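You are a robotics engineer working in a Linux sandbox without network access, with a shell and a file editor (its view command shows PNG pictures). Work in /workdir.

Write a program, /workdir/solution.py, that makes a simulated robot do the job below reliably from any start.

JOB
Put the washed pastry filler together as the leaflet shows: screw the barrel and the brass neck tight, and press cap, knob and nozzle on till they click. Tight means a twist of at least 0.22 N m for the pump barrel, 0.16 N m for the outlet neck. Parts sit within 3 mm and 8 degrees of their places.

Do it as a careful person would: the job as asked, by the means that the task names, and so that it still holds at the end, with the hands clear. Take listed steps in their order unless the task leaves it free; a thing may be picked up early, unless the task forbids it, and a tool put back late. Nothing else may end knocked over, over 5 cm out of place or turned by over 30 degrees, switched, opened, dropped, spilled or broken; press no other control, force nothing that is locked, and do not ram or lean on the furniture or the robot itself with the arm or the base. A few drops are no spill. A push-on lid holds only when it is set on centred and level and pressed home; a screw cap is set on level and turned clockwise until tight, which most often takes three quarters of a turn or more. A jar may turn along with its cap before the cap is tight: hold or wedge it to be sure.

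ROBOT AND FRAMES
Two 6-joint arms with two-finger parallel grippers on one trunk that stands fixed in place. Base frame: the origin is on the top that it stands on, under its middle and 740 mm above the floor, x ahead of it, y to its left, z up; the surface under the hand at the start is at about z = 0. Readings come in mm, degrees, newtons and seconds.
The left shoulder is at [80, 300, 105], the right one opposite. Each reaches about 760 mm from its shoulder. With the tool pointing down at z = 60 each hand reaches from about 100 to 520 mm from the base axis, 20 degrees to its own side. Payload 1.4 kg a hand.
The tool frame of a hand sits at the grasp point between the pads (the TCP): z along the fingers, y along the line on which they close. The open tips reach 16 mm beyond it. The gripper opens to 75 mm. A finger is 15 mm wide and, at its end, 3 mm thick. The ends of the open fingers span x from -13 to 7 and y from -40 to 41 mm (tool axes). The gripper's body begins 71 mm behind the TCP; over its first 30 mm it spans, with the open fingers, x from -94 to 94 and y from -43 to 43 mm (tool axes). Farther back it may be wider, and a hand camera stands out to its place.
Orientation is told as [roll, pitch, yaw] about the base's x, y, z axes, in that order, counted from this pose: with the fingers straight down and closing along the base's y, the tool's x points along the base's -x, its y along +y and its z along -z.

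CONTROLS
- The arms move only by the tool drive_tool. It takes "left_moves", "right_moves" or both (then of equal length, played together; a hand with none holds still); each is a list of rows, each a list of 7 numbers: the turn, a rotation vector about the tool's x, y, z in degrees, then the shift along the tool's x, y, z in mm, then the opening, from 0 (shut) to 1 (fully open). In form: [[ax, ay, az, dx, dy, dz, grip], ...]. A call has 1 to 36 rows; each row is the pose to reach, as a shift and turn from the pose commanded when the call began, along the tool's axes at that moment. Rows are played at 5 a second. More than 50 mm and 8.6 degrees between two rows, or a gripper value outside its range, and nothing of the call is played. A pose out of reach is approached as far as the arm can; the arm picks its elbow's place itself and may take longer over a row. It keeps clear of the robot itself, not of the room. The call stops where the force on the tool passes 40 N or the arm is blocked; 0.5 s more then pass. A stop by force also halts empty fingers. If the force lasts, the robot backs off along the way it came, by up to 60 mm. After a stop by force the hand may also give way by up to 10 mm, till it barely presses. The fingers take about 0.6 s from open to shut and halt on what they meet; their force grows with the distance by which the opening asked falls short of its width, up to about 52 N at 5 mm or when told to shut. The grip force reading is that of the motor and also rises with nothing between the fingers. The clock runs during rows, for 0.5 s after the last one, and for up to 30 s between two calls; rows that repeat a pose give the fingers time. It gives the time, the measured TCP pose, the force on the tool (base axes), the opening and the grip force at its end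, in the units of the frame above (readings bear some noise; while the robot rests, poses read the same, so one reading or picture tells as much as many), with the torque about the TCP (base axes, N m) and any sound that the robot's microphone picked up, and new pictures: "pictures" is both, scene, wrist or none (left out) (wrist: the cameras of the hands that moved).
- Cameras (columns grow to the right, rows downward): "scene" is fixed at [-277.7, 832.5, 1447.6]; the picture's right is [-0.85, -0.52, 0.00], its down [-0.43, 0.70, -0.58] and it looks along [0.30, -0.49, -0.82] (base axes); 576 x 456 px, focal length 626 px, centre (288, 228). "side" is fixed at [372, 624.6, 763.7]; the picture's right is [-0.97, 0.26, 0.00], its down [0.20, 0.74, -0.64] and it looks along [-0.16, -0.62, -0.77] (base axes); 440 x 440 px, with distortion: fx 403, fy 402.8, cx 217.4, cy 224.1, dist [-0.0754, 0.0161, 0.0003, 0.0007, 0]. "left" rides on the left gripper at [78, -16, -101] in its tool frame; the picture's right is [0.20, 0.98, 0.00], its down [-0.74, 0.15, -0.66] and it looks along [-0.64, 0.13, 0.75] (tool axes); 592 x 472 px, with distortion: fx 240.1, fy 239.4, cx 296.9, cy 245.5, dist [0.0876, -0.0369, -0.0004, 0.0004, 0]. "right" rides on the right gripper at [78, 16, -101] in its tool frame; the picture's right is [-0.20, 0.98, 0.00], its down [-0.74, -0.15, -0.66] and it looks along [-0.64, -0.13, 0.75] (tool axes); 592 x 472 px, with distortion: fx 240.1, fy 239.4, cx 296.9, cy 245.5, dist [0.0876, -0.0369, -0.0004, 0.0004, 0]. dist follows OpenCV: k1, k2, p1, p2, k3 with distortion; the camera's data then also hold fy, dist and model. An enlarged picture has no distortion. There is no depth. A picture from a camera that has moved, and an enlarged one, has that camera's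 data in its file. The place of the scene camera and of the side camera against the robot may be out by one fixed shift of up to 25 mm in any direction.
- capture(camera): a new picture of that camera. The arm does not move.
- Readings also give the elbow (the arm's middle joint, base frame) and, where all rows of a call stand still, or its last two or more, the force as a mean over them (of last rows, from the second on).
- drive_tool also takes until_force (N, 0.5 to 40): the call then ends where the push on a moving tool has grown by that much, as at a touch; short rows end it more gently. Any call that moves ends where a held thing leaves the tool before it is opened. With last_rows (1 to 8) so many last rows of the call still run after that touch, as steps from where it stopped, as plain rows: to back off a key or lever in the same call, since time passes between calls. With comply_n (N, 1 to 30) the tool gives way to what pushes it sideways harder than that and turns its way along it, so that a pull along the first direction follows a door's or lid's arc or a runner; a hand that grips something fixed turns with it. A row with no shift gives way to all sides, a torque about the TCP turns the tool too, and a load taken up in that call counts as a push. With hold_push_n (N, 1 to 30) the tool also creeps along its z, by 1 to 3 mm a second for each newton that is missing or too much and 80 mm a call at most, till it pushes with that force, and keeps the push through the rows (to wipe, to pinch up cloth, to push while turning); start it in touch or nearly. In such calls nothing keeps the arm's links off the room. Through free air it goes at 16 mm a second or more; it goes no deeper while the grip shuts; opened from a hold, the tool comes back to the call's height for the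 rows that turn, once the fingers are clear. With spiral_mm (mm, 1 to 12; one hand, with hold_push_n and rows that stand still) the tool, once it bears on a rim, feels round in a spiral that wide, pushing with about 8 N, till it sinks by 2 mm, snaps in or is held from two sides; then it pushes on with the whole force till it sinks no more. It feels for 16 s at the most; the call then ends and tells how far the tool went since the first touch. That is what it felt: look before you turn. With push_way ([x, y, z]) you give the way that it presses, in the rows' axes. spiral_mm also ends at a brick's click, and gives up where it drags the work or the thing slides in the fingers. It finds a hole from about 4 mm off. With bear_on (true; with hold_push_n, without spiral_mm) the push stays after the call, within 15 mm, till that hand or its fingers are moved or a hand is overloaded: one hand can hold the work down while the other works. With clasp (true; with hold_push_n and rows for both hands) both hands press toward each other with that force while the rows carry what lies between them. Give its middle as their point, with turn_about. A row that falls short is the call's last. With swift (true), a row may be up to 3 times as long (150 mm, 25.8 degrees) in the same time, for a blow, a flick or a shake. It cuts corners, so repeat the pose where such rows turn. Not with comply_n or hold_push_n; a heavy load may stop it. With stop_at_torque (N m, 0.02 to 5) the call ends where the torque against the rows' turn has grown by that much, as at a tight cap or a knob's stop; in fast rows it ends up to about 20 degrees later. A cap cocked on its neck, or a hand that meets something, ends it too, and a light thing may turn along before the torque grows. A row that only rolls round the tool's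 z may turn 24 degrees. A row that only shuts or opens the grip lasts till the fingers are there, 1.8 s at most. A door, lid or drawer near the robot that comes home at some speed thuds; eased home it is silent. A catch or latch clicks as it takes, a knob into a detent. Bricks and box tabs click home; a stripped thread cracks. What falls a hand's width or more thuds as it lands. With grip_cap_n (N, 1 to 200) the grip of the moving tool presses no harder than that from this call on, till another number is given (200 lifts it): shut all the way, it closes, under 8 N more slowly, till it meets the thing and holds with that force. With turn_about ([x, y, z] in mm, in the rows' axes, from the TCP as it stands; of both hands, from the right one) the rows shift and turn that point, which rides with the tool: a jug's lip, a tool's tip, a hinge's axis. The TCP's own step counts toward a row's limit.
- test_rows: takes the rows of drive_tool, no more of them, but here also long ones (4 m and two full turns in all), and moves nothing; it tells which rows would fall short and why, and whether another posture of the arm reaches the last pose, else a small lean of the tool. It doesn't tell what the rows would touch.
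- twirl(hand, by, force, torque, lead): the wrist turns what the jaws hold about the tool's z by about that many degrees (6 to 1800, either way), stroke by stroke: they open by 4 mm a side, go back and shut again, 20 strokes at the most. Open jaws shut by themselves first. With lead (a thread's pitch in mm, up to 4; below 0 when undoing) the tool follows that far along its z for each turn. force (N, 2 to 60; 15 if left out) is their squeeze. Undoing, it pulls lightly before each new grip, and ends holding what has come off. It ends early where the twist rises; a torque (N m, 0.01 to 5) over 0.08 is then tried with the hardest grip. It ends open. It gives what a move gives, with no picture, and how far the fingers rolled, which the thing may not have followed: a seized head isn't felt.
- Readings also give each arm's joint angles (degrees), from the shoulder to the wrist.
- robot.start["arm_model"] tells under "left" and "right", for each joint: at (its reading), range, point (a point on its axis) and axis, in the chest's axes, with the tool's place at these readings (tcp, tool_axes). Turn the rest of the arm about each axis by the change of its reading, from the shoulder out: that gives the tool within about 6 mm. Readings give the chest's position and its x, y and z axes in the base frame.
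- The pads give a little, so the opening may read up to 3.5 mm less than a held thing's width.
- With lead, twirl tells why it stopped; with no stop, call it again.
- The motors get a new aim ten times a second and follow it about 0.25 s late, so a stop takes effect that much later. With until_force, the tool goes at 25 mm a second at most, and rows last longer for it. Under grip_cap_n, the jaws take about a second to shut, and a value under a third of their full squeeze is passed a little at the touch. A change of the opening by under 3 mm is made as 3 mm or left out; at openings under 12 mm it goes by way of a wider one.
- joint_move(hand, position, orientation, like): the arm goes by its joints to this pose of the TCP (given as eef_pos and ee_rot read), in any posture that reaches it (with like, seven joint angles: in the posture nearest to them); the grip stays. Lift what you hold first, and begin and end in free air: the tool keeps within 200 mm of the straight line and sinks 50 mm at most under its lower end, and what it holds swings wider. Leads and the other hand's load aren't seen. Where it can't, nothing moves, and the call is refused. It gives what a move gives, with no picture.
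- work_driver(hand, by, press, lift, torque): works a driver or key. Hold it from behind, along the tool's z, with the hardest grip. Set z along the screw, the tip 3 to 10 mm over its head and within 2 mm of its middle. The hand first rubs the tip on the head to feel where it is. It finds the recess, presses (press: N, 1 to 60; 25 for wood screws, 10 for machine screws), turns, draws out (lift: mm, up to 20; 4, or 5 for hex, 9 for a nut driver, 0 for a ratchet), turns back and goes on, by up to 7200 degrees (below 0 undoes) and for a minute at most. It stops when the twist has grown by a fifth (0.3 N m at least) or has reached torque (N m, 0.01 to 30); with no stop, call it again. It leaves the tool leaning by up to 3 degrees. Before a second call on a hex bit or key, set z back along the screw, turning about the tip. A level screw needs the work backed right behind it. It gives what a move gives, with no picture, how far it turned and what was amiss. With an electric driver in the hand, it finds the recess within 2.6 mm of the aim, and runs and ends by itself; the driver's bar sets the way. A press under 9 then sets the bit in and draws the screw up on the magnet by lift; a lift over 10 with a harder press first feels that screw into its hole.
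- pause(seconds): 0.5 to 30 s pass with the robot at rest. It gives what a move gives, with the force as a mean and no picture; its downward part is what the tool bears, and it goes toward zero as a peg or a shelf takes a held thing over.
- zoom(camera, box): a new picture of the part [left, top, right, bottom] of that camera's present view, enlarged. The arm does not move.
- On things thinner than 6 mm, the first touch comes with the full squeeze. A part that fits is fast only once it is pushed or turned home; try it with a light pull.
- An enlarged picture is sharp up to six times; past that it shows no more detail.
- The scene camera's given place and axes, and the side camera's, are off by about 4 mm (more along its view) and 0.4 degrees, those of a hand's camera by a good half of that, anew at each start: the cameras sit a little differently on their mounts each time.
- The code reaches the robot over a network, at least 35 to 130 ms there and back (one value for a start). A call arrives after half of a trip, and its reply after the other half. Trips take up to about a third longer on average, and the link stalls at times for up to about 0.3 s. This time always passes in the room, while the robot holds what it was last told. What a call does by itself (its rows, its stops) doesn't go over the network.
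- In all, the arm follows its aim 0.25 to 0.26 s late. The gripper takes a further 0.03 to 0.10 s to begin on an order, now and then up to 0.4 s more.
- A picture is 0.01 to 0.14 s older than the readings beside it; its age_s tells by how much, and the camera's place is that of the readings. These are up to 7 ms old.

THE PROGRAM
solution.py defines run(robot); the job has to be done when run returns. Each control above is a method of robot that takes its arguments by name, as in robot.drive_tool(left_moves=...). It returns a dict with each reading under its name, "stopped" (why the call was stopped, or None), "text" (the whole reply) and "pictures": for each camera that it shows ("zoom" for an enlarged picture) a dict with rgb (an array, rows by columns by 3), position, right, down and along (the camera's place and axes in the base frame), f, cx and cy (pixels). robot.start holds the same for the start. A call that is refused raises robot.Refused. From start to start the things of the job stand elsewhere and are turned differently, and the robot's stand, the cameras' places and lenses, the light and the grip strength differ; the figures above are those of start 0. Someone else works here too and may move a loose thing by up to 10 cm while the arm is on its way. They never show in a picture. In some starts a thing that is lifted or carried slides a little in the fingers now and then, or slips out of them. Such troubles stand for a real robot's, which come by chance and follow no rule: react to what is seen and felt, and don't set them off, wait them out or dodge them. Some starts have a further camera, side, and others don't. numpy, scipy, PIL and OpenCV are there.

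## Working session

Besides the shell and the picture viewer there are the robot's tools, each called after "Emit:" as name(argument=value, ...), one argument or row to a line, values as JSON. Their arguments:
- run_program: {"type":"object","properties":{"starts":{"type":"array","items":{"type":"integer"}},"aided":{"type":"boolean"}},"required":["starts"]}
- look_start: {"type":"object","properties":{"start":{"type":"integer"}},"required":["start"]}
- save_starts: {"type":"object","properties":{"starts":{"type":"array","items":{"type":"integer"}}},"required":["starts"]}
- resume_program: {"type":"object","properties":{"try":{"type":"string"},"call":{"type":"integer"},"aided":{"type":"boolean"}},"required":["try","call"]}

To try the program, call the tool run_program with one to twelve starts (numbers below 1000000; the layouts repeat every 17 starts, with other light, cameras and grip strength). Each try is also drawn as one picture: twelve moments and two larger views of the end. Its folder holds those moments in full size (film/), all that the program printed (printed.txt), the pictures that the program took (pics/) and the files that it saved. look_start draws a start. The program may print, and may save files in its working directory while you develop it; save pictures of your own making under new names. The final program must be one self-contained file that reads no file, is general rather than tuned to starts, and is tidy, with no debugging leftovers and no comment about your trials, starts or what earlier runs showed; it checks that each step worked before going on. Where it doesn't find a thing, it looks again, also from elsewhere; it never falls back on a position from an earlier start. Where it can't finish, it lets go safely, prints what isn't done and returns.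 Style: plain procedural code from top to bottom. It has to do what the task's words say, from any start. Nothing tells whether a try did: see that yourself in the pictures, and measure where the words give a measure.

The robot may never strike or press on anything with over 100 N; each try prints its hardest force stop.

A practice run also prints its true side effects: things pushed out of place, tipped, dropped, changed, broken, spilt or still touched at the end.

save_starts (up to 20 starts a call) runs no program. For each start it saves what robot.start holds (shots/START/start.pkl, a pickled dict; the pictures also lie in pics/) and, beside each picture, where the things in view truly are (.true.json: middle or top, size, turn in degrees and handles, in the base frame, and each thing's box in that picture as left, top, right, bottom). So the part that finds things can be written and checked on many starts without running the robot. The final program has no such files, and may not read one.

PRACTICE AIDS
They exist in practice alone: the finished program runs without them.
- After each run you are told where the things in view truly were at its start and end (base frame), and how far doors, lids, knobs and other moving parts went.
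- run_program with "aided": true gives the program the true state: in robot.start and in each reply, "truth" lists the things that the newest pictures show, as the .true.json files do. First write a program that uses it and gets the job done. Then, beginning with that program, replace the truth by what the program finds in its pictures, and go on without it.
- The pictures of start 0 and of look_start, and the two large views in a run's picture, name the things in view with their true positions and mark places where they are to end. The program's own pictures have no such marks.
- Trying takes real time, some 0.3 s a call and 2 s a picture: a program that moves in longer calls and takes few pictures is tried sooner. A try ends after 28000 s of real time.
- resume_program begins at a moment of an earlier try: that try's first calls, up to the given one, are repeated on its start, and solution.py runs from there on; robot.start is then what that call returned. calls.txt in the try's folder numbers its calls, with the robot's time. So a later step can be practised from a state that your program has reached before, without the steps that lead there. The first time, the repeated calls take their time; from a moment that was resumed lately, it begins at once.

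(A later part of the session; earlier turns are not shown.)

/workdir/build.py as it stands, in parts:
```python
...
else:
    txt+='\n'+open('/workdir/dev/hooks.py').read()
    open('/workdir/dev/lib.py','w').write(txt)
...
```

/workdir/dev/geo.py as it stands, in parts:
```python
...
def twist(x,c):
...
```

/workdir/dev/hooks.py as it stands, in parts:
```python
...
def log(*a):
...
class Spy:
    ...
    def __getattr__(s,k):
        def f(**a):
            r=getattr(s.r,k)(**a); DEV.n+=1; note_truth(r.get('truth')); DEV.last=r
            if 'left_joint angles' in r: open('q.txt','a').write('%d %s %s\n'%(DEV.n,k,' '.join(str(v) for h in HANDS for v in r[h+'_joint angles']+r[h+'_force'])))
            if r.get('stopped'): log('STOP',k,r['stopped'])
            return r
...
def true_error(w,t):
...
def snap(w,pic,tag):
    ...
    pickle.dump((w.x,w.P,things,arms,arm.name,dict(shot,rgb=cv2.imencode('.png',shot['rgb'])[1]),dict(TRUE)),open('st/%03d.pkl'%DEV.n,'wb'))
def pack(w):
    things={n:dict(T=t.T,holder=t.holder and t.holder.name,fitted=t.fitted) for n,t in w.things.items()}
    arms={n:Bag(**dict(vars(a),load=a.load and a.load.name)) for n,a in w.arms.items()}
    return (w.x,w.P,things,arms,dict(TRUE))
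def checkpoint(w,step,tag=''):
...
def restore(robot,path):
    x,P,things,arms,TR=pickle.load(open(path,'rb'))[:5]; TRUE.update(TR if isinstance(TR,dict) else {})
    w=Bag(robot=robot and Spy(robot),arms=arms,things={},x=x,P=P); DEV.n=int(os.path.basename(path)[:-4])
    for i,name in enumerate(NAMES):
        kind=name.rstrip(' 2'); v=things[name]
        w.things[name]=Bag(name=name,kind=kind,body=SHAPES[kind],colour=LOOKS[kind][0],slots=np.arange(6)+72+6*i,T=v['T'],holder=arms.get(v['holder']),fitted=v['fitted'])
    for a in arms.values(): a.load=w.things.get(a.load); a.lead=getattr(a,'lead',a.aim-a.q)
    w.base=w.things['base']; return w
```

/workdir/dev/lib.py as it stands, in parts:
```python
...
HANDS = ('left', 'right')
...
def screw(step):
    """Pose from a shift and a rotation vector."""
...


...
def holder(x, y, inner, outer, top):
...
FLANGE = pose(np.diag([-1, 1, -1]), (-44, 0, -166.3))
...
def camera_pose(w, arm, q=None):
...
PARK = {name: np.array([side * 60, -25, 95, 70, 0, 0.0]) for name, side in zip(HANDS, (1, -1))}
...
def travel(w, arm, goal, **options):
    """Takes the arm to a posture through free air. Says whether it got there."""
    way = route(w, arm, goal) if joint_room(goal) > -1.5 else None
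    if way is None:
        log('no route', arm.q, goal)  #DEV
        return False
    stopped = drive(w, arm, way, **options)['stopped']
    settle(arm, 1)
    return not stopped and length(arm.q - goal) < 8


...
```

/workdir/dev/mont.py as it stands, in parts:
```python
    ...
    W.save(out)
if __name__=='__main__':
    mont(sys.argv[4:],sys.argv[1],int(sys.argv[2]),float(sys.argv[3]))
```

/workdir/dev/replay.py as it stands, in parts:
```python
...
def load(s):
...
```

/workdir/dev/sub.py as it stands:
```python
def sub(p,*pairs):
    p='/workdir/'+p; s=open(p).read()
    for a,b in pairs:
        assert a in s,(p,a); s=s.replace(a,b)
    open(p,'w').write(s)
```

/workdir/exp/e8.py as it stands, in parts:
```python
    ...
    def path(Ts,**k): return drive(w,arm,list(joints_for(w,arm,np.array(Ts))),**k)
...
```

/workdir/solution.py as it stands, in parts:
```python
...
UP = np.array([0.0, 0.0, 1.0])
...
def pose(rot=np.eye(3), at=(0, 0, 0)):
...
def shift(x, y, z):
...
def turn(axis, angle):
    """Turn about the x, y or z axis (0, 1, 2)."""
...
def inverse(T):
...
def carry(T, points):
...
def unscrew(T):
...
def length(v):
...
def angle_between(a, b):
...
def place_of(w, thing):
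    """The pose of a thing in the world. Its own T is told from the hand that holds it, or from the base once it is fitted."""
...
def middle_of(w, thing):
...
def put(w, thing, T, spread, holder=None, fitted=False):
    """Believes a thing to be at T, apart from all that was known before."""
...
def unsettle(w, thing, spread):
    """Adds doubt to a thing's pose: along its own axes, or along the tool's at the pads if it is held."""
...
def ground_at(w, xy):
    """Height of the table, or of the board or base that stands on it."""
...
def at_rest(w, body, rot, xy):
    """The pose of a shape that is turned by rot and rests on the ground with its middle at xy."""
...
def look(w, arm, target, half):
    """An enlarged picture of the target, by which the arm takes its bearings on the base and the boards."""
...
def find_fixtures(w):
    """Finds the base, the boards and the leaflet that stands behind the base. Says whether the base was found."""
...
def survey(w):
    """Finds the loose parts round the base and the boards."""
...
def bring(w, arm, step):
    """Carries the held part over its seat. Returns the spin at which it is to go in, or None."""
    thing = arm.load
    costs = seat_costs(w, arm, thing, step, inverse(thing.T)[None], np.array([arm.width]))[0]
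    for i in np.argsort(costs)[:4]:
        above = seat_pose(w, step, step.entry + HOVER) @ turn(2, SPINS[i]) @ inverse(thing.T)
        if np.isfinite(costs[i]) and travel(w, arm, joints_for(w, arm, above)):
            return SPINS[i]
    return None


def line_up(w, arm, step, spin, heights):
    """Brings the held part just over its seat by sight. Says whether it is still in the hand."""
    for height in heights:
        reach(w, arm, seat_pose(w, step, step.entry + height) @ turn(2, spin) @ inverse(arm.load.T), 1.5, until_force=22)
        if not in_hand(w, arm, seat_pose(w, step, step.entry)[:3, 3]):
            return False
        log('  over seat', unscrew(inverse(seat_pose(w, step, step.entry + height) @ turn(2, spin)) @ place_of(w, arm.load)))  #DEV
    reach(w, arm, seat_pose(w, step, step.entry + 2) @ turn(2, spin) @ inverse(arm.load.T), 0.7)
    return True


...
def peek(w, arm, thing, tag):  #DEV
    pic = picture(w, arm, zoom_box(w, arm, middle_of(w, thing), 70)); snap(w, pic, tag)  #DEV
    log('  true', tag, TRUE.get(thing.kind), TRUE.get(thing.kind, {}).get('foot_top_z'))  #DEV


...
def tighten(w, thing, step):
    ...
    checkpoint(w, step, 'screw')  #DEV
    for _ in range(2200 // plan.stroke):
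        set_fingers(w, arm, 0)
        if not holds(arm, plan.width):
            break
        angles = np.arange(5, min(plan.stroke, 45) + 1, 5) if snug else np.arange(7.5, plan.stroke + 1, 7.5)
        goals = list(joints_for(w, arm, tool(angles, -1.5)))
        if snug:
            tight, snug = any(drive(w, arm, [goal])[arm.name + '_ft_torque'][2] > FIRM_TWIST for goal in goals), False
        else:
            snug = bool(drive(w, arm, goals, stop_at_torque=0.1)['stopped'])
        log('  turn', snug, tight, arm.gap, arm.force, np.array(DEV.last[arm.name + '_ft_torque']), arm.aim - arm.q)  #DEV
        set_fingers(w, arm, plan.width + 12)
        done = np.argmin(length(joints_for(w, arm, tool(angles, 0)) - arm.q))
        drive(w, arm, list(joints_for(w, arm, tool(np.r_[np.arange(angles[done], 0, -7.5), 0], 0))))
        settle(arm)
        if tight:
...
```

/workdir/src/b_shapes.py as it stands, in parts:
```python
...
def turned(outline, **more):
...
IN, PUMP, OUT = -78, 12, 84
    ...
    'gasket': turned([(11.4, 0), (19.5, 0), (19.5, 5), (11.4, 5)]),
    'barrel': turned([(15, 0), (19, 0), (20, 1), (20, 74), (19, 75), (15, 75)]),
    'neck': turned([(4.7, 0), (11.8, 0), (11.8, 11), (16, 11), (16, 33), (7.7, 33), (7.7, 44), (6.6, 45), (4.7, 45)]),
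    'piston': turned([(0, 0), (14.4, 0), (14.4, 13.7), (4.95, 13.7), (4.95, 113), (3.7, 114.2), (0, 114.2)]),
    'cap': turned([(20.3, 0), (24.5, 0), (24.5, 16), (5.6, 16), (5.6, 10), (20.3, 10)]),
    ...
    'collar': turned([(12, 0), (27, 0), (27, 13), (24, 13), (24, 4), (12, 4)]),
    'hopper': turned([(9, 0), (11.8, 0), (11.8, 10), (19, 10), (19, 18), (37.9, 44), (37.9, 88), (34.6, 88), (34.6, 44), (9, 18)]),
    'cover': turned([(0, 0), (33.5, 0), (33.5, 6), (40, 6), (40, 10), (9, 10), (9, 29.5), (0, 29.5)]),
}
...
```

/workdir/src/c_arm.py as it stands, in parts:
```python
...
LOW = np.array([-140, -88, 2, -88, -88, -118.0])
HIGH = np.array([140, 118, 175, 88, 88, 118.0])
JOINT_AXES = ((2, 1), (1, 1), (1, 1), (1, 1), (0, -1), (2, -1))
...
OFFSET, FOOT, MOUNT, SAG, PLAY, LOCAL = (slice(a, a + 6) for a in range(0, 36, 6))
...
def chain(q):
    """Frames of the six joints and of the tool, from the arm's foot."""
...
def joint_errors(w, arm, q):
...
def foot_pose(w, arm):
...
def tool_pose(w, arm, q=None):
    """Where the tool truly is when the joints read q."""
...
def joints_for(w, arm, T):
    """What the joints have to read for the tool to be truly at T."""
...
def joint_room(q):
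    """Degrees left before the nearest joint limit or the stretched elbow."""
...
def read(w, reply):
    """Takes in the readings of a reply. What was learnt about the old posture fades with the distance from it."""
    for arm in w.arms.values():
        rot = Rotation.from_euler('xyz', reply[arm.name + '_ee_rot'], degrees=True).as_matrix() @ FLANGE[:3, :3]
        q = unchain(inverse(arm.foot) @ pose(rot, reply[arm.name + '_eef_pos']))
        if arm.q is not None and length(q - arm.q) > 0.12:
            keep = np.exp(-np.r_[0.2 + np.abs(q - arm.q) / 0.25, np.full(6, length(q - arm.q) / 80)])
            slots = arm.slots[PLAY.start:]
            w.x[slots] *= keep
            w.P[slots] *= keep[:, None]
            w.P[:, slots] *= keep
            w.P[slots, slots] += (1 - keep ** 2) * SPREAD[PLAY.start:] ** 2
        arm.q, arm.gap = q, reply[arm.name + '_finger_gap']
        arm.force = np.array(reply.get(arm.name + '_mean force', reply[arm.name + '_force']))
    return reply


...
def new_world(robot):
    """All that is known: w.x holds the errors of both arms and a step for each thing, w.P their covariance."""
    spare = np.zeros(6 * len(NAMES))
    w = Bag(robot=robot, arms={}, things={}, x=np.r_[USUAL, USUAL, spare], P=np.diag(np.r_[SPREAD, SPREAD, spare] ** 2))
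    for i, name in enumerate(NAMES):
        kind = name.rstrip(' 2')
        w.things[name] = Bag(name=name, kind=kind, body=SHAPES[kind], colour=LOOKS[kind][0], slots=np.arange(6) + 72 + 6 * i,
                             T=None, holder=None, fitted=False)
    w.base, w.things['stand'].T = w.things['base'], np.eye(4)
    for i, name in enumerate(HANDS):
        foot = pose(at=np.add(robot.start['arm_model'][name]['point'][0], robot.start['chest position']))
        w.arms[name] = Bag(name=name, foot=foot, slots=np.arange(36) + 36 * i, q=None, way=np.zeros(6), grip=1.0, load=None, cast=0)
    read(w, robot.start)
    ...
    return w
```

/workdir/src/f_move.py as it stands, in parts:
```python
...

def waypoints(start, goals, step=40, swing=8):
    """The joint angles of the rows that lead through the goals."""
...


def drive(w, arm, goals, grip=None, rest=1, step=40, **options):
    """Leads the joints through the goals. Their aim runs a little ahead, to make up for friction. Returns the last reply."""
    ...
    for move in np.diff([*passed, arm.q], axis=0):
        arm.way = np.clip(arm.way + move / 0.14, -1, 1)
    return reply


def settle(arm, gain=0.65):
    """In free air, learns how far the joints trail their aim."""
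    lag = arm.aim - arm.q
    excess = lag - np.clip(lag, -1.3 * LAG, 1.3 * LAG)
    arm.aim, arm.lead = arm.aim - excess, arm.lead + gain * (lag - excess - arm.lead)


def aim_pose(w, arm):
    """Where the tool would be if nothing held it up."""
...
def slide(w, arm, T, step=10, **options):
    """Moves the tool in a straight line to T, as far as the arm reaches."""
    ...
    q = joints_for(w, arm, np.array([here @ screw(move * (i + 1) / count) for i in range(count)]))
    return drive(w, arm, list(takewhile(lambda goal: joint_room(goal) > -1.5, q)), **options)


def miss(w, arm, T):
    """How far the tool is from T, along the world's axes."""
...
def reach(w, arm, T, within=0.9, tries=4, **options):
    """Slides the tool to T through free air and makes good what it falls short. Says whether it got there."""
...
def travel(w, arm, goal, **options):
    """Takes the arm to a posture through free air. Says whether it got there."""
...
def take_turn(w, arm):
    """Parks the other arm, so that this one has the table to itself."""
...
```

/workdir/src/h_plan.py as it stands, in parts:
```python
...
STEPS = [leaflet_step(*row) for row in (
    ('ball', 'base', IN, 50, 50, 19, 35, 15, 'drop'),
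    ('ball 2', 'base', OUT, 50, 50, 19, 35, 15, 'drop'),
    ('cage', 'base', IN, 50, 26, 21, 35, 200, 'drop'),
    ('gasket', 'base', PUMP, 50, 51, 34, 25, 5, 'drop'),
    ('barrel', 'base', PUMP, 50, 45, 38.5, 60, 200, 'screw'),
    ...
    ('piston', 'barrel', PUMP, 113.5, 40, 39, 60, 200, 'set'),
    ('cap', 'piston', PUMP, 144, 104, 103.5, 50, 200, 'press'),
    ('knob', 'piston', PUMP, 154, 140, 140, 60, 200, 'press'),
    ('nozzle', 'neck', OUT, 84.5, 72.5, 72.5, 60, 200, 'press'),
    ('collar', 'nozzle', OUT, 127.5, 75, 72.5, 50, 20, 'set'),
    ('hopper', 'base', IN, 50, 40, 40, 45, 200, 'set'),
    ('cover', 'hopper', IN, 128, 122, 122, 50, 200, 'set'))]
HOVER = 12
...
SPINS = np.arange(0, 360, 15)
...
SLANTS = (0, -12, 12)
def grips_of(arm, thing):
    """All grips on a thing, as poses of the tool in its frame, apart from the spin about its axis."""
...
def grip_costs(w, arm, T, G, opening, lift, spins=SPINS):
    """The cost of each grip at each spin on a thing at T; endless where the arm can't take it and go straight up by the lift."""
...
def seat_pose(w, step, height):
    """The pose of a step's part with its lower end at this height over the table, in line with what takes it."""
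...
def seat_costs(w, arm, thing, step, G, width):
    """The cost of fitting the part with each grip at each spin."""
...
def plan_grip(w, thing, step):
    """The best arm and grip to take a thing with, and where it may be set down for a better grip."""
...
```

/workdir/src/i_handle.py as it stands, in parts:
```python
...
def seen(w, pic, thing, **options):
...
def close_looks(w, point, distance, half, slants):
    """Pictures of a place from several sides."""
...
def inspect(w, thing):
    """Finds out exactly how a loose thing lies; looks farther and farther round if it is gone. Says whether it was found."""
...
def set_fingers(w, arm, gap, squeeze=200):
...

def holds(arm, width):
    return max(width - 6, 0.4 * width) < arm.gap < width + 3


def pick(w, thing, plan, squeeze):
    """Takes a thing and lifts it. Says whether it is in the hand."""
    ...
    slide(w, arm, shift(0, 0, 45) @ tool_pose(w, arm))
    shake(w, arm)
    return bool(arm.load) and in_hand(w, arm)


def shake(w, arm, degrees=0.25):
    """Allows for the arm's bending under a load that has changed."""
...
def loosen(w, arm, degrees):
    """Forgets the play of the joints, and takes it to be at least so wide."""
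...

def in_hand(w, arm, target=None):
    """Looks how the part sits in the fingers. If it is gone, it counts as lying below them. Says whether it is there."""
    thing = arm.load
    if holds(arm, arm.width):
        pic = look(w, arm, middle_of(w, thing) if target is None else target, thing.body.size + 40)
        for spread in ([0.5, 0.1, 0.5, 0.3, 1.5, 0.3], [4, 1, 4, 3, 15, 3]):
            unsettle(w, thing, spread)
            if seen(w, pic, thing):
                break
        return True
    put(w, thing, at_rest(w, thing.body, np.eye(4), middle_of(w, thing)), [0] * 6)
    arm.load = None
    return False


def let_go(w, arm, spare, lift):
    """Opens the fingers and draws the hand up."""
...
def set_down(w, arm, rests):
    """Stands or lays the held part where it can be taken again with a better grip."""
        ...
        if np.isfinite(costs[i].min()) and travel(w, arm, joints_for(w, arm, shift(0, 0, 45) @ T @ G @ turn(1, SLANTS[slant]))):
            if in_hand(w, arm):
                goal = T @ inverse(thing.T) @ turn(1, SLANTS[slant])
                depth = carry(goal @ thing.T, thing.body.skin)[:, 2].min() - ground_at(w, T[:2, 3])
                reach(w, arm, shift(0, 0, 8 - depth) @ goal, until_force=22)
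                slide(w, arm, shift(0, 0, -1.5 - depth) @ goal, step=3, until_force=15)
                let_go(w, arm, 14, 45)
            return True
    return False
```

```bash
cd /workdir && python3 - <<'EOF'
import sys; sys.path.insert(0,'dev')
from sub import sub
sub('src/b_shapes.py',
("turned([(15, 0), (19, 0), (20, 1), (20, 74), (19, 75), (15, 75)])","turned([(15, 0), (19.1, 0), (20.1, 1), (20.1, 74), (19.1, 75), (16.2, 75), (15, 73.8)])"),
("(7.7, 33), (7.7, 44), (6.6, 45)","(8, 33), (8, 44), (6.9, 45)"),
("(14.4, 13.7), (4.95, 13.7), (4.95, 113), (3.7, 114.2), (0, 114.2)","(14.4, 12.5), (4.95, 12.5), (4.95, 112.8), (3.4, 114.4), (0, 114.4)"),
("(9, 0), (11.8, 0), (11.8, 10), (19, 10), (19, 18)","(9, 0), (11.2, 0), (11.2, 11), (19, 11), (19, 18)"),
("(33.5, 6), (40, 6), (40, 10)","(33.5, 5.8), (40.7, 5.8), (40.7, 10)"))
sub('src/h_plan.py',
("""    ('cap', 'piston', PUMP, 144, 104, 103.5, 50, 200, 'press'),
    ('knob', 'piston', PUMP, 154, 140, 140, 60, 200, 'press'),
    ('nozzle', 'neck', OUT, 84.5, 72.5, 72.5, 60, 200, 'press'),
    ('collar', 'nozzle', OUT, 127.5, 75, 72.5, 50, 20, 'set'),
    ('hopper', 'base', IN, 50, 40, 40, 45, 200, 'set'),
    ('cover', 'hopper', IN, 128, 122, 122, 50, 200, 'set'))]""",
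"""    ('cap', 'piston', PUMP, 144, 104, 104, 50, 200, 'press'),
    ('knob', 'piston', PUMP, 153.5, 141.5, 141.5, 60, 200, 'press'),
    ('nozzle', 'neck', OUT, 84.5, 73, 72.5, 60, 200, 'press'),
    ('collar', 'nozzle', OUT, 127.5, 74.5, 72.5, 50, 20, 'set'),
    ('hopper', 'base', IN, 50, 40, 39, 45, 200, 'set'),
    ('cover', 'hopper', IN, 127, 121.5, 121, 50, 200, 'set'))]"""),
("35, 15, 'drop')","35, 15, 'set')"),("35, 200, 'drop')","35, 200, 'set')"),("25, 5, 'drop')","25, 5, 'set')"))
sub('src/c_arm.py',
("""    for arm in w.arms.values():
        rot = Rotation""","""    w.clicks += any(word in str(reply.get('heard')) for word in ('snap', 'click'))
    for arm in w.arms.values():
        rot = Rotation"""),
("w = Bag(robot=robot, arms={}, things={},","w = Bag(robot=robot, arms={}, things={}, clicks=0,"))
sub('dev/hooks.py',("w=Bag(robot=robot and Spy(robot),","w=Bag(clicks=0,robot=robot and Spy(robot),"),
("if r.get('stopped'): log('STOP',k,r['stopped'])","if r.get('stopped'): log('STOP',k,r['stopped'][:110])\n            if r.get('heard'): log('HEARD',r['heard'])"))
sub('src/f_move.py',
("""def waypoints(start""","""class Slipped(Exception):
    \"\"\"The held part has left the fingers.\"\"\"


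def holds(arm, width):
    return max(width - 6, 0.4 * width) < arm.gap < width + 3


def waypoints(start"""),
("""        arm.way = np.clip(arm.way + move / 0.14, -1, 1)
    return reply
""","""        arm.way = np.clip(arm.way + move / 0.14, -1, 1)
    if arm.load and not arm.gap > 0.4 * arm.width:
        put(w, arm.load, at_rest(w, arm.load.body, np.eye(4), middle_of(w, arm.load)), [0] * 6)
        arm.load = None
        raise Slipped
    return reply


def in_reach(postures):
    \"\"\"The postures up to the first one that the arm can't take.\"\"\"
    return list(takewhile(lambda q: joint_room(q) > -1.5, postures))
"""),
("""    return drive(w, arm, list(takewhile(lambda goal: joint_room(goal) > -1.5, q)), **options)""","""    return drive(w, arm, in_reach(q), **options)"""))
sub('src/i_handle.py',
('''def holds(arm, width):
    return max(width - 6, 0.4 * width) < arm.gap < width + 3


''',''),
('''    shake(w, arm)
    return bool(arm.load) and in_hand(w, arm)
''','''    shake(w, arm)
    if arm.load:
        look_in_hand(w, arm, middle_of(w, thing))
    return bool(arm.load)
'''),
('''def in_hand(w, arm, target=None):
    """Looks how the part sits in the fingers. If it is gone, it counts as lying below them. Says whether it is there."""
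    thing = arm.load
    if holds(arm, arm.width):
        pic = look(w, arm, middle_of(w, thing) if target is None else target, thing.body.size + 40)
        for spread in ([0.5, 0.1, 0.5, 0.3, 1.5, 0.3], [4, 1, 4, 3, 15, 3]):
            unsettle(w, thing, spread)
            if seen(w, pic, thing):
                break
        return True
    put(w, thing, at_rest(w, thing.body, np.eye(4), middle_of(w, thing)), [0] * 6)
    arm.load = None
    return False
''','''def look_in_hand(w, arm, target):
    """Looks how the part sits in the fingers, and where the hand is."""
    thing = arm.load
    pic = look(w, arm, target, thing.body.size + 40)
    for spread in ([0.5, 0.1, 0.5, 0.3, 1.5, 0.3], [4, 1, 4, 3, 15, 3]):
        unsettle(w, thing, spread)
        if seen(w, pic, thing):
            break
'''),
('''    thing = arm.load
    set_fingers(w, arm, arm.width + spare)
    if thing:
        put(w, thing, place_of(w, thing), [1.5, 1.5, 2, 4, 4, 4])
    arm.load = None
    shake''','''    put(w, arm.load, place_of(w, arm.load), [1.5, 1.5, 2, 4, 4, 4])
    arm.load = None
    set_fingers(w, arm, arm.width + spare)
    shake'''),
('''            if in_hand(w, arm):
                goal = T @ inverse(thing.T) @ turn(1, SLANTS[slant])
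                depth = carry(goal @ thing.T, thing.body.skin)[:, 2].min() - ground_at(w, T[:2, 3])
                reach(w, arm, shift(0, 0, 8 - depth) @ goal, until_force=22)
                slide(w, arm, shift(0, 0, -1.5 - depth) @ goal, step=3, until_force=15)
                let_go(w, arm, 14, 45)
            return True
    return False
''','''            look_in_hand(w, arm, middle_of(w, thing))
            lower(w, arm, T @ inverse(thing.T) @ turn(1, SLANTS[slant]))
            return True
    return False


def lower(w, arm, goal):
    """Takes the tool straight over or under the goal, until the held part rests on the ground, and lets go."""
    points = carry(goal @ arm.load.T, arm.load.body.skin)
    depth = points[:, 2].min() - ground_at(w, points.mean(0))
    reach(w, arm, shift(0, 0, 8 - depth) @ goal, until_force=22)
    slide(w, arm, shift(0, 0, -1 - depth) @ goal, step=3, until_force=15)
    let_go(w, arm, 14, 45)


def put_back(w, arm, T):
    """Lays the held part on a free spot, tilted as it lay at T."""
    thing = arm.load
    rests = [Bag(T=at_rest(w, thing.body, turn(2, yaw) @ pose(T[:3, :3]), spot), spins=np.zeros(1), value=0)
             for spot in free_spots(w, thing, 8) for yaw in range(0, 360, 30)]
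    slide(w, arm, shift(0, 0, 20) @ tool_pose(w, arm))
    if not set_down(w, arm, rests):
        goal = T @ inverse(thing.T)
        lower(w, arm, goal if travel(w, arm, joints_for(w, arm, shift(0, 0, 45) @ goal)) else tool_pose(w, arm))
'''))
EOF
cat > src/j_fit.py <<'EOF'
# ---------------------------------------------------------------- fitting

# Degrees by which the joints yield to each N m.
GIVE = np.array([0.18, 0.14, 0.17, 1.4, 1.5, 6.0])
# The twist in N m that counts as tight: the 0.22 that is asked, and room for the joints' friction in the reading.
FIRM_TWIST = 0.6


def push(w, arm, tool, force):
    """Lets the pads, held up at a pose of the tool, push straight down with a force."""
    q = joints_for(w, arm, tool)
    frames = chain(q + joint_errors(w, arm, q))
    at, down = carry(frames[-1], 6 * UP), -force * foot_pose(w, arm)[2, :3]
    torques = [sign * np.cross(at - frame[:3, 3], down) @ frame[:3, axis] / 1000 for frame, (axis, sign) in zip(frames, JOINT_AXES)]
    give = (GIVE + np.maximum(w.x[arm.slots][SAG], 0)) * torques
    return drive(w, arm, [np.clip(goal + give, LOW, HIGH) for goal in in_reach([q])], rest=2)


def press(w, arm, tool):
    """Pushes the gripped part down harder and harder until it clicks, and eases off. Says whether it clicked."""
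    clicks = w.clicks
    for force in (10, 18, 25, 32, 38):
        stopped = push(w, arm, tool, force)['stopped']
        log('  press', force, arm.force, miss(w, arm, tool))  #DEV
        if w.clicks > clicks or stopped or arm.force[2] > 30:
            break
    push(w, arm, tool, 0)
    return w.clicks > clicks


def bring(w, arm, step):
    """Carries the held part over its seat. Returns the spin at which it is to go in, or None."""
    thing = arm.load
    costs = seat_costs(w, arm, thing, step, inverse(thing.T)[None], np.array([arm.width]))[0]
    for i in np.argsort(costs)[:4]:
        if np.isfinite(costs[i]) and travel(w, arm, joints_for(w, arm, holding(w, arm, step, SPINS[i], step.entry + HOVER))):
            return SPINS[i]
    return None


def holding(w, arm, step, spin, height):
    """The pose of the tool that puts the held part in line with its seat, with its lower end at this height."""
    return seat_pose(w, step, height) @ turn(2, spin) @ inverse(arm.load.T)


def line_up(w, arm, step, spin, heights):
    """Brings the held part just over its seat by sight."""
    for height in heights:
        reach(w, arm, holding(w, arm, step, spin, step.entry + height), 1.5, until_force=22)
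        look_in_hand(w, arm, seat_pose(w, step, step.entry)[:3, 3])
        log('  over seat', unscrew(inverse(seat_pose(w, step, step.entry + height) @ turn(2, spin)) @ place_of(w, arm.load)))  #DEV
    reach(w, arm, holding(w, arm, step, spin, step.entry + 2), 0.7)


def guide(w, arm, tool, offsets, **options):
    """Leads the tool through these offsets from a pose."""
    drive(w, arm, in_reach(joints_for(w, arm, pose(at=offsets) @ tool)), **options)


def past_rim(w, arm, step):
    """Looks whether the held part has passed the rim of its seat, allowing for the arm's bending."""
    loosen(w, arm, 0.45)
    look_in_hand(w, arm, seat_pose(w, step, step.entry)[:3, 3])
    depth = step.entry - place_of(w, arm.load)[2, 3]
    log('  depth', depth, arm.force, w.x[arm.slots][PLAY])  #DEV
    loosen(w, arm, 0)
    return depth > 2.7


def feel_in(w, arm, step, spin):
    """Lowers the held part past the rim of its seat; if it catches, pushes it, then circles on the rim. Says whether it went in."""
    rim, down = holding(w, arm, step, spin, step.entry), np.outer(np.linspace(0, -7, 5), UP)
    guide(w, arm, rim, down)
    if past_rim(w, arm, step):
        return True
    push(w, arm, shift(0, 0, -3) @ rim, 9)
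    if past_rim(w, arm, step):
        return True
    circles = [(r * np.cos(1.05 * i), r * np.sin(1.05 * i), -2.3) for i, r in enumerate(np.r_[0, np.linspace(1, 4, 20), 2, 0])]
    guide(w, arm, rim, np.r_[circles, down[2:]])
    return past_rim(w, arm, step)


def insert(w, arm, step, spin):
    """Puts the held part into its seat, presses it on if it has to click, and lets it go. Keeps it if it won't go in."""
    thing, clicks = arm.load, w.clicks
    for heights in ((HOVER, 4), (4,), (HOVER, 4), (4,)):
        line_up(w, arm, step, spin, heights)
        checkpoint(w, step, 'held %d' % spin)  #DEV
        if step.release >= step.entry or feel_in(w, arm, step, spin):
            tool = holding(w, arm, step, spin, step.release)
            guide(w, arm, tool, np.outer(np.r_[np.arange(0, step.entry - 8 - step.release, 4)[:0:-1], 0], UP), until_force=16)
            log('  down', place_of(w, thing)[2, 3], arm.force)  #DEV
            if step.finish == 'press' and w.clicks == clicks:
                press(w, arm, tool)
            let_go(w, arm, 10, max(25, thing.body.high[2] + 18 - inverse(thing.T)[2, 3]))
            height = step.release if step.finish == 'screw' else step.home
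            put(w, thing, inverse(w.base.T) @ seat_pose(w, step, height) @ turn(2, spin), [0.5, 0.5, 2, 1, 1, 5], fitted=True)
            thing.fast = step.finish == 'set' or w.clicks > clicks and step.finish == 'press'
            return


def plan_stroke(w, thing, T):
    """The arm and the grip with which a part at T is best turned, and the length of a stroke."""
    kept, thing.T, best = thing.T, None, (np.inf, None)
    for arm in w.arms.values():
        grips = grips_of(arm, thing)
        ok = grips.final & (np.abs(grips.lean) < 40)
        G, width = grips.G[ok], grips.width[ok]
        turning = grip_costs(w, arm, T, G, width + 12, 0)
        costs = grip_costs(w, arm, T, G, width + 12, 40) + (grips.cost + 0.2 * np.abs(grips.lean))[ok, None]
        for count in range(1, 11):
            worst = np.max([np.roll(turning, k, -1) for k in range(count + 1)], 0) + costs + 70 / count
            g, s = np.unravel_index(worst.argmin(), worst.shape)
            best = min(best, (worst[g, s], Bag(arm=arm, G=turn(2, SPINS[s]) @ G[g], width=width[g], stroke=15 * count)), key=lambda pair: pair[0])
    thing.T = kept
    return best[1]


def tighten(w, plan, seat):
    """Turns the part between the open fingers clockwise, stroke by stroke. Says whether it came to bear a firm twist."""
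    arm, snug, tight = plan.arm, False, False

    def postures(angles, height):
        return in_reach(joints_for(w, arm, shift(0, 0, height) @ seat @ turn(2, -angles) @ plan.G))

    for _ in range(2200 // plan.stroke):
        set_fingers(w, arm, 0)
        if not holds(arm, plan.width):
            break
        angles = np.arange(5, min(plan.stroke, 45) + 1, 5) if snug else np.arange(7.5, plan.stroke + 1, 7.5)
        if snug:
            tight, snug = any(drive(w, arm, [q])[arm.name + '_ft_torque'][2] > FIRM_TWIST for q in postures(angles, -1.5)), False
        else:
            snug = bool(drive(w, arm, postures(angles, -1.5), stop_at_torque=0.1)['stopped'])
        log('  turn', snug, tight, arm.gap, arm.force, np.array(DEV.last[arm.name + '_ft_torque']), arm.aim - arm.q)  #DEV
        set_fingers(w, arm, plan.width + 12)
        done = angles[np.argmin([length(q - arm.q) for q in postures(angles, 0)] or 0)]
        drive(w, arm, postures(np.r_[np.arange(done, 0, -7.5), 0], 0))
        settle(arm)
        if tight:
            break
    return tight


def make_fast(w, thing, step):
    """Grips a part that stands in its seat from above, and screws or presses it home."""
    plan = plan_stroke(w, thing, seat_pose(w, step, step.home))
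    if not plan:
        return
    arm = plan.arm
    log('stroke', arm.name, angle_between(-plan.G[:3, 2], UP), plan.stroke, plan.G[:3, 3])  #DEV
    take_turn(w, arm)
    set_fingers(w, arm, plan.width + 12)
    if not travel(w, arm, joints_for(w, arm, seat_pose(w, step, step.home + 40) @ plan.G)):
        return
    for heights in ((40, 20), (0,)):
        seen(w, look(w, arm, middle_of(w, thing), 70), thing)
        there = all(reach(w, arm, seat_pose(w, step, step.home + height) @ plan.G, 0.9 + height / 20, until_force=22) for height in heights)
    checkpoint(w, step, 'fast')  #DEV
    seat = seat_pose(w, step, step.home)
    if there and step.finish == 'screw':
        thing.fast = tighten(w, plan, seat)
    elif there:
        set_fingers(w, arm, 0, step.squeeze)
        thing.fast = press(w, arm, seat @ plan.G) or thing.fast
    set_fingers(w, arm, plan.width + 12)
    slide(w, arm, shift(0, 0, 40) @ seat @ plan.G)
    put(w, thing, inverse(w.base.T) @ seat, [0.5, 0.5, 2.5, 1, 1, 5], fitted=True)


def seated_height(w, thing, step):
    """Looks how high the lower end of a part stands in its seat; endless if it isn't seen there."""
    point, deep = middle_of(w, thing), step.home + thing.body.high[2] < 50
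    for slant in (0, 5, 10) if deep else (40, 25, 55):
        for pic in close_looks(w, point, 170, 70, [slant]):
            if thing.kind == 'ball':  #DEV
                seen(w, pic, thing)  #DEV
                if thing.name == 'ball':  #DEV
                    snap(w, close_looks(w, seat_pose(w, STEPS[1], 27)[:3, 3], 170, 70, [slant])[0], 'empty')  #DEV
                return step.home  #DEV
            if seen(w, pic, thing):
                log('  true', place_of(w, thing)[2, 3], TRUE.get(thing.kind), TRUE.get(thing.kind, {}).get('foot_top_z'))  #DEV
                return place_of(w, thing)[2, 3]
    return np.inf


# ---------------------------------------------------------------- the job

def fetch(w, thing, step):
    """Takes a loose part and fits it, or sets it down where it can be taken with a better grip."""
    plan, lay = plan_grip(w, thing, step), thing.T
    if plan and pick(w, thing, plan, step.squeeze):
        arm = plan.arm
        spin = bring(w, arm, step) if plan.direct else None
        if spin is not None:
            insert(w, arm, step, spin)
        if arm.load and (spin is not None or not set_down(w, arm, plan.rests)):
            put_back(w, arm, lay)


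def do_step(w, step):
    """Fits one part and checks it, and tries again where something goes amiss. Says whether it is home."""
    thing = w.things[step.name]
    for _ in range(10):
        checkpoint(w, step)  #DEV
        try:
            if thing.fitted:
                make_fast(w, thing, step)
            elif inspect(w, thing):
                fetch(w, thing, step)
            else:
                return False
        except Slipped:
            print(f'The {thing.kind} slipped out of the fingers; looking for it.')
            log('SLIPPED')  #DEV
        if thing.fitted:
            height = seated_height(w, thing, step)
            if thing.fast and height < step.home + 2.5:
                return True
            if height > step.entry - 1:
                log('LOOSE', height)  #DEV
                put(w, thing, place_of(w, thing), [0] * 6)
    return False


def stand_clear(w):
    """Lets go of what is still held and parks both arms."""
    for arm in w.arms.values():
        if arm.load:
            lower(w, arm, tool_pose(w, arm))
    for arm in w.arms.values():
        take_turn(w, arm)


def run(robot):
    robot = Spy(robot)  #DEV
    w, todo = new_world(robot), list(STEPS)
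    try:
        if find_fixtures(w):
            survey(w)
            for t in w.things.values(): log(t.name, round(getattr(t, 'score', 0), 2), true_error(w, t))  #DEV
            while todo and do_step(w, todo[0]):
                log('DONE', todo[0].name)  #DEV
                todo.pop(0)
    except robot.Refused as refusal:
        print('A move was refused:', refusal)
    stand_clear(w)
    log('END', len(todo))  #DEV
    print('Not fitted: ' + ', '.join(step.name for step in todo) if todo else 'The pastry filler is assembled.')
EOF
echo > exp/none.py; python3 build.py exp/none.py; python3 -m pyflakes solution.py 2>&1 | head; grep -n "in_hand(\|pushing(" solution.py
```

```text
1760 lines
python3.13: No module named pyflakes
1358:        look_in_hand(w, arm, middle_of(w, thing))
1374:def look_in_hand(w, arm, target):
1402:            look_in_hand(w, arm, middle_of(w, thing))
1477:        look_in_hand(w, arm, seat_pose(w, step, step.entry)[:3, 3])
1490:    look_in_hand(w, arm, seat_pose(w, step, step.entry)[:3, 3])
```

```bash
cd /workdir && python3 - <<'EOF'
import sys; sys.path.insert(0,'dev')
from sub import sub
sub('src/c_arm.py',("T=None, holder=None, fitted=False)","T=None, holder=None, fitted=False, fast=False)"))
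sub('dev/hooks.py',("holder=arms.get(v['holder']),fitted=v['fitted'])","holder=arms.get(v['holder']),fitted=v['fitted'],fast=v.get('fast',False))"),
("""def pack(w):
    things={n:dict(T=t.T,holder=t.holder and t.holder.name,fitted=t.fitted)""","""def pack(w):
    things={n:dict(T=t.T,holder=t.holder and t.holder.name,fitted=t.fitted,fast=t.fast)"""))
EOF
cat /tmp/t17.py; python3 - <<'EOF'
import pickle
s=pickle.load(open('/workdir/shots/3/start.pkl','rb')); print(s.keys())
EOF
```

```text
import sys; sys.path.insert(0,'/workdir/dev')
from surv import *
import lib
lib.log=lambda *a: print(*[np.round(x,1) if isinstance(x,(np.ndarray,float)) else x for x in a],end=' ')
from replay import load
for s in map(int,sys.argv[1:]):
    w,out,tr=load(s); P=pickle.load(open(f'/tmp/fit{s}.pkl','rb'))[0]; P['ball']=P.pop('ball for IN',None); P['ball 2']=P.pop('ball for OUT',None)
    P.setdefault('leaflet',P['base']@shift(0,256,0))
    for n,T in P.items(): put(w,w.things[n],T,[0]*6)
    for a in w.arms.values(): a.q=PARK[a.name]
    print('start',s)
    for st in STEPS:
        t=w.things[st.name]; t0=time.time()
        if t.T is not None: p=plan_grip(w,t,st); print('%.1fs'%(time.time()-t0),'' if p else 'NONE!!!')
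        put(w,t,shift(st.x,0,st.home),[0]*6,fitted=True)
dict_keys(['stopped', 'text', 'time_s', 'left_eef_pos', 'left_ee_rot', 'left_force', 'left_ft_torque', 'left_finger_gap', 'left_grip_force', 'left_joint angles', 'left_elbow', 'right_eef_pos', 'right_ee_rot', 'right_force', 'right_ft_torque', 'right_finger_gap', 'right_grip_force', 'right_joint angles', 'right_elbow', 'chest position', 'chest axes', 'pictures', 'arm_model'])
```

```bash
cd /workdir && ls /tmp/fit*.pkl | wc -l; mkdir -p dev/fits && cp /tmp/fit*.pkl dev/fits/; cat > dev/fake.py <<'EOF'
"""Kinematic dry run of the whole job on the saved layouts: catches crashes and missing plans."""
import sys; sys.path.insert(0,'/workdir/dev')
from lib import *
import lib
class Fake:
    Refused=type('R',(Exception,),{})
    def __init__(s,start):
        s.start=start; s.T={}; s.gap={h:75. for h in HANDS}; s.width=0; s.t=0; s.twist=0; s.n=0
        for h in HANDS: s.T[h]=pose(Rotation.from_euler('xyz',start[h+'_ee_rot'],degrees=True).as_matrix()@FLANGE[:3,:3],start[h+'_eef_pos'])
    def drive_tool(s,left_moves=None,right_moves=None,**k):
        h='left' if left_moves else 'right'; rows=np.array(left_moves or right_moves,float); assert np.isfinite(rows).all() and 0<len(rows)<=36
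        P=[np.eye(4)]+[screw(np.roll(r[:6],3)) for r in rows]
        for a,b in zip(P,P[1:]):
            m=unscrew(inverse(a)@b); assert length(m[:3])<=50 and length(m[3:])<=8.6,m
        s.T[h]=s.T[h]@P[-1]; s.gap[h]=rows[-1,6]*75 or s.width; s.t+=len(rows)*.2+.5; s.n+=1
        r={'stopped':None,'text':''}
        if 'stop_at_torque' in k:
            s.twist+=len(rows)*7.5
            if s.twist>1080: r['stopped']='torque'; s.twist=0
        for g in HANDS:
            r.update({g+'_eef_pos':s.T[g][:3,3],g+'_ee_rot':Rotation.from_matrix(s.T[g][:3,:3]@FLANGE[:3,:3].T).as_euler('xyz',degrees=True),g+'_finger_gap':s.gap[g],g+'_force':[0,0,0],g+'_ft_torque':[0,0,1]})
        DEV.last=r; return r
def dry(s,verbose=False,change=None):
    R=Fake(pickle.load(open(f'/workdir/shots/{s}/start.pkl','rb'))); w=new_world(R); notes=[]
    def lg(*a):
        if verbose or a[0] in ('no route',) : print(*map(fmt,a))
        if a[0]=='plan': notes.append('%s%d(%.0f)'%(a[2][0],a[4],a[8]+a[12]))
        if a[0]=='stroke': notes.append('S%s%d/%d'%(a[1][0],round(a[2]),a[3]))
    lib.log=lg; lib.checkpoint=lib.snap=lambda *a:None; lib.true_error=lambda *a:None
    lib.look=lambda w,arm,t,h:Bag(pose=camera_pose(w,arm),marks=[]); lib.seen=lambda *a,**k:True
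    lib.inspect=lambda w,t:len(close_looks(w,middle_of(w,t),170+t.body.size,70,(15,45)))>0
    if not hasattr(lib,'pick0'): lib.pick0,lib.press0,lib.plan_stroke0=lib.pick,lib.press,lib.plan_stroke
    def pk(w,t,plan,sq): R.width=plan.width; return lib.pick0(w,t,plan,sq)
    def pr(w,arm,tool): lib.press0(w,arm,tool); w.clicks+=1; return True
    def ps(*a):
        p=lib.plan_stroke0(*a); R.width=p and p.width; return p
    lib.pick,lib.press,lib.plan_stroke=pk,pr,ps
    P=pickle.load(open(f'/workdir/dev/fits/fit{s}.pkl','rb'))[0]; P['ball']=P.pop('ball for IN',None); P['ball 2']=P.pop('ball for OUT',None); P.setdefault('leaflet',P['base']@shift(0,256,0))
    for n,T in P.items(): put(w,w.things[n],T,[0]*6)
    for a in w.arms.values(): drive(w,a,[a.q-[0,15,0,0,0,0],PARK[a.name]])
    t0=time.time()
    for st in STEPS:
        t=w.things[st.name]; notes.append('| '+st.name[:4])
        if change: change(w,st)
        if t.T is None or not do_step(w,st):
            notes.append('MISSING' if t.T is None else 'FAILED!!!'); put(w,t,shift(st.x,0,st.home),[0]*6,fitted=True)
    stand_clear(w); print(s,'sim %.0f s, %d calls, cpu %.0f'%(R.t,R.n,time.time()-t0),*notes,flush=True)
if __name__=='__main__':
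    for s in sys.argv[1:]:
        if s!='v': dry(int(s),'v' in sys.argv)
EOF
python3 build.py; export OMP_NUM_THREADS=1 OPENBLAS_NUM_THREADS=1; (python3 dev/fake.py 0 1 2 3 4 5 6 7 8 > /tmp/o1 2>&1 & python3 dev/fake.py 9 10 11 12 13 14 15 16 > /tmp/o2 2>&1; wait); cat /tmp/o1 /tmp/o2 | cut -c1-420
```

```text
13
1758 lines
0 sim 788 s, 404 calls, cpu 20 | ball l0(24) | ball l0(30) | cage l0(14) | gask l0(24) | barr l44(36) Sl10/135 | neck r-90(57) r-58(21) Sr20/150 | pist r-30(13) | cap r-20(22) | knob r-150(66) l58(23) | nozz r-90(67) r-58(26) | coll r10(21) | hopp l-30(13) | cove l-20(16)
1 sim 742 s, 387 calls, cpu 22 | ball l0(23) | ball l0(24) | cage l0(14) | gask l0(21) | barr l90(60) l-58(18) Sl0/150 | neck l90(50) l44(20) Sl0/150 | pist l-37(22) | cap l10(27) | knob l-20(15) | nozz r51(31) | coll l-10(20) | hopp l-30(13) | cove l-10(17)
no route [82.5 -28.5 131.4 47.8 18.1 -20.3] [84.4 21.1 104.6 75.0 24.4 -45.9]
2 sim 895 s, 493 calls, cpu 54 | ball l0(25) | ball r10(36) | cage l-90(80) r44(54) r-10(15) | gask l10(31) r-10(29) r0(25) | barr r-90(47) r-58(18) r-58(18) Sr0/150 | neck r-90(51) r-58(21) Sr0/105 | pist r90(67) r-30(15) | cap r-10(20) | knob r-20(15) | nozz r-114(70) r-58(22) | coll r0(20) | hopp l-30(13) | cove l-20(16)
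3 sim 707 s, 362 calls, cpu 11 | ball l0(24) | ball l0(30) | cage l0(14) | gask l0(23) | barr r44(18) Sl10/135 | neck r-58(20) Sr20/150 | pist r-30(14) | cap r30(22) | knob r-20(16) | nozz r51(24) | coll r-20(23) | hopp l-30(13) | cove l-20(16)
Traceback (most recent call last):
  File "/workdir/dev/fake.py", line 50, in <module>
    if s!='v': dry(int(s),'v' in sys.argv)
               ~~~^^^^^^^^^^^^^^^^^^^^^^^^
  File "/workdir/dev/fake.py", line 38, in dry
    P=pickle.load(open(f'/workdir/dev/fits/fit{s}.pkl','rb'))[0]; P['ball']=P.pop('ball for IN',None); P['ball 2']=P.pop('ball for OUT',None); P.setdefault('leaflet',P['base']@shift(0,256,0))
                  ~~~~^^^^^^^^^^^^^^^^^^^^^^^^^^^^^^^^^^^^^^
FileNotFoundError: [Errno 2] No such file or directory: '/workdir/dev/fits/fit4.pkl'
no route [80.0 -51.6 154.0 33.3 2.3 -80.6] [82.6 26.3 97.5 76.1 24.9 -47.9]
9 sim 727 s, 402 calls, cpu 21 | ball l0(24) | ball l10(36) | cage l-10(15) | gask l0(25) | barr r-58(29) Sr0/150 | neck r51(21) Sr0/90 | pist r-66(62) r-30(14) | cap r-10(21) | knob r-20(15) | nozz r-114(60) r-58(26) r-58(26) | coll r-30(21) | hopp l-30(13) | cove l-20(16)
10 sim 816 s, 416 calls, cpu 29 | ball l0(23) | ball l0(24) | cage l90(80) l90(79) l44(57) l0(13) | gask l0(22) | barr r-30(16) Sl0/150 | neck r44(20) Sl0/150 | pist l-30(18) | cap l-10(24) | knob l-20(15) | nozz r90(61) r-58(24) | coll r20(28) | hopp l-30(13) | cove l-10(15)
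11 sim 931 s, 536 calls, cpu 95 | ball l0(24) | ball l0(30) | cage l-90(80) l-90(80) l-90(80) l-90(80) l-90(80) l-90(80) l-90(80) l-90(80) l-90(80) l-90(80) FAILED!!! | gask l0(22) | barr r-114(47) l44(18) Sl10/135 | neck r-90(53) r-58(21) Sr20/150 | pist r-30(13) | cap r-20(22) | knob r-20(15) | nozz r-114(57) r-58(26) | coll r10(21) | hopp l-30(13) | cove l-20(15)
no route [-110.5 -31.0 142.5 46.4 -64.4 -67.2] [-57.7 -32.4 119.7 77.8 0.6 -106.2]
no route [-110.5 -31.0 142.5 46.4 -64.4 -67.2] [-47.3 -48.7 130.6 74.0 7.2 -103.7]
no route [-110.5 -31.0 142.5 46.4 -64.4 -67.2] [-41.3 -53.6 133.7 73.7 13.1 -103.5]
no route [-110.5 -31.0 142.5 46.4 -64.4 -67.2] [-51.6 -24.8 110.4 84.6 2.0 -94.6]
no route [-110.5 -31.0 142.5 46.4 -64.4 -67.2] [-54.4 -25.2 115.7 80.2 5.9 -111.5]
no route [-110.5 -31.0 142.5 46.4 -64.4 -67.2] [-50.6 -39.7 118.4 81.9 3.6 -99.9]
no route [-110.5 -31.0 142.5 46.4 -64.4 -67.2] [-60.5 -51.5 131.5 64.9 1.7 -62.1]
no route [-110.5 -31.0 142.5 46.4 -64.4 -67.2] [-70.9 -32.8 122.5 67.1 -1.4 -41.7]
no route [-110.5 -31.0 142.5 46.4 -64.4 -67.2] [-83.7 -25.8 117.7 69.9 -11.2 -22.3]
no route [-110.5 -31.0 142.5 46.4 -64.4 -67.2] [-81.5 -34.2 117.3 64.3 -15.5 -21.7]
no route [-110.5 -31.0 142.5 46.4 -64.4 -67.2] [-69.2 -33.8 118.0 70.2 0.8 -16.9]
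no route [-110.5 -31.0 142.5 46.4 -64.4 -67.2] [-57.5 -40.3 125.3 62.6 10.0 -9.0]
12 sim 689 s, 365 calls, cpu 26 | ball l0(23) | ball l0(23) | cage l0(14) | gask l0(21) | barr l44(25) Sl0/150 | neck l44(26) Sl0/150 | pist l90(83) l-66(52) FAILED!!! | cap l-10(19) | knob l-20(15) | nozz r-58(27) | coll l-10(23) | hopp l-30(13) | cove l-10(15)
13 sim 619 s, 329 calls, cpu 22 | ball r0(24) | ball r0(25) | cage l-20(17) | gask r0(22) | barr r51(27) Sr0/150 | neck l-165(inf) l-165(inf) l-165(inf) l-165(inf) l-165(inf) l-165(inf) l-165(inf) l-165(inf) l-165(inf) l-165(inf) FAILED!!! | pist r-51(26) | cap r-20(27) | knob r-20(15) | nozz r-129(71) r-58(25) | coll r-10(23) | hopp l-30(13) | cove r-20(16)
Traceback (most recent call last):
  File "/workdir/dev/fake.py", line 50, in <module>
    if s!='v': dry(int(s),'v' in sys.argv)
               ~~~^^^^^^^^^^^^^^^^^^^^^^^^
  File "/workdir/dev/fake.py", line 38, in dry
    P=pickle.load(open(f'/workdir/dev/fits/fit{s}.pkl','rb'))[0]; P['ball']=P.pop('ball for IN',None); P['ball 2']=P.pop('ball for OUT',None); P.setdefault('leaflet',P['base']@shift(0,256,0))
                  ~~~~^^^^^^^^^^^^^^^^^^^^^^^^^^^^^^^^^^^^^^
FileNotFoundError: [Errno 2] No such file or directory: '/workdir/dev/fits/fit14.pkl'
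```

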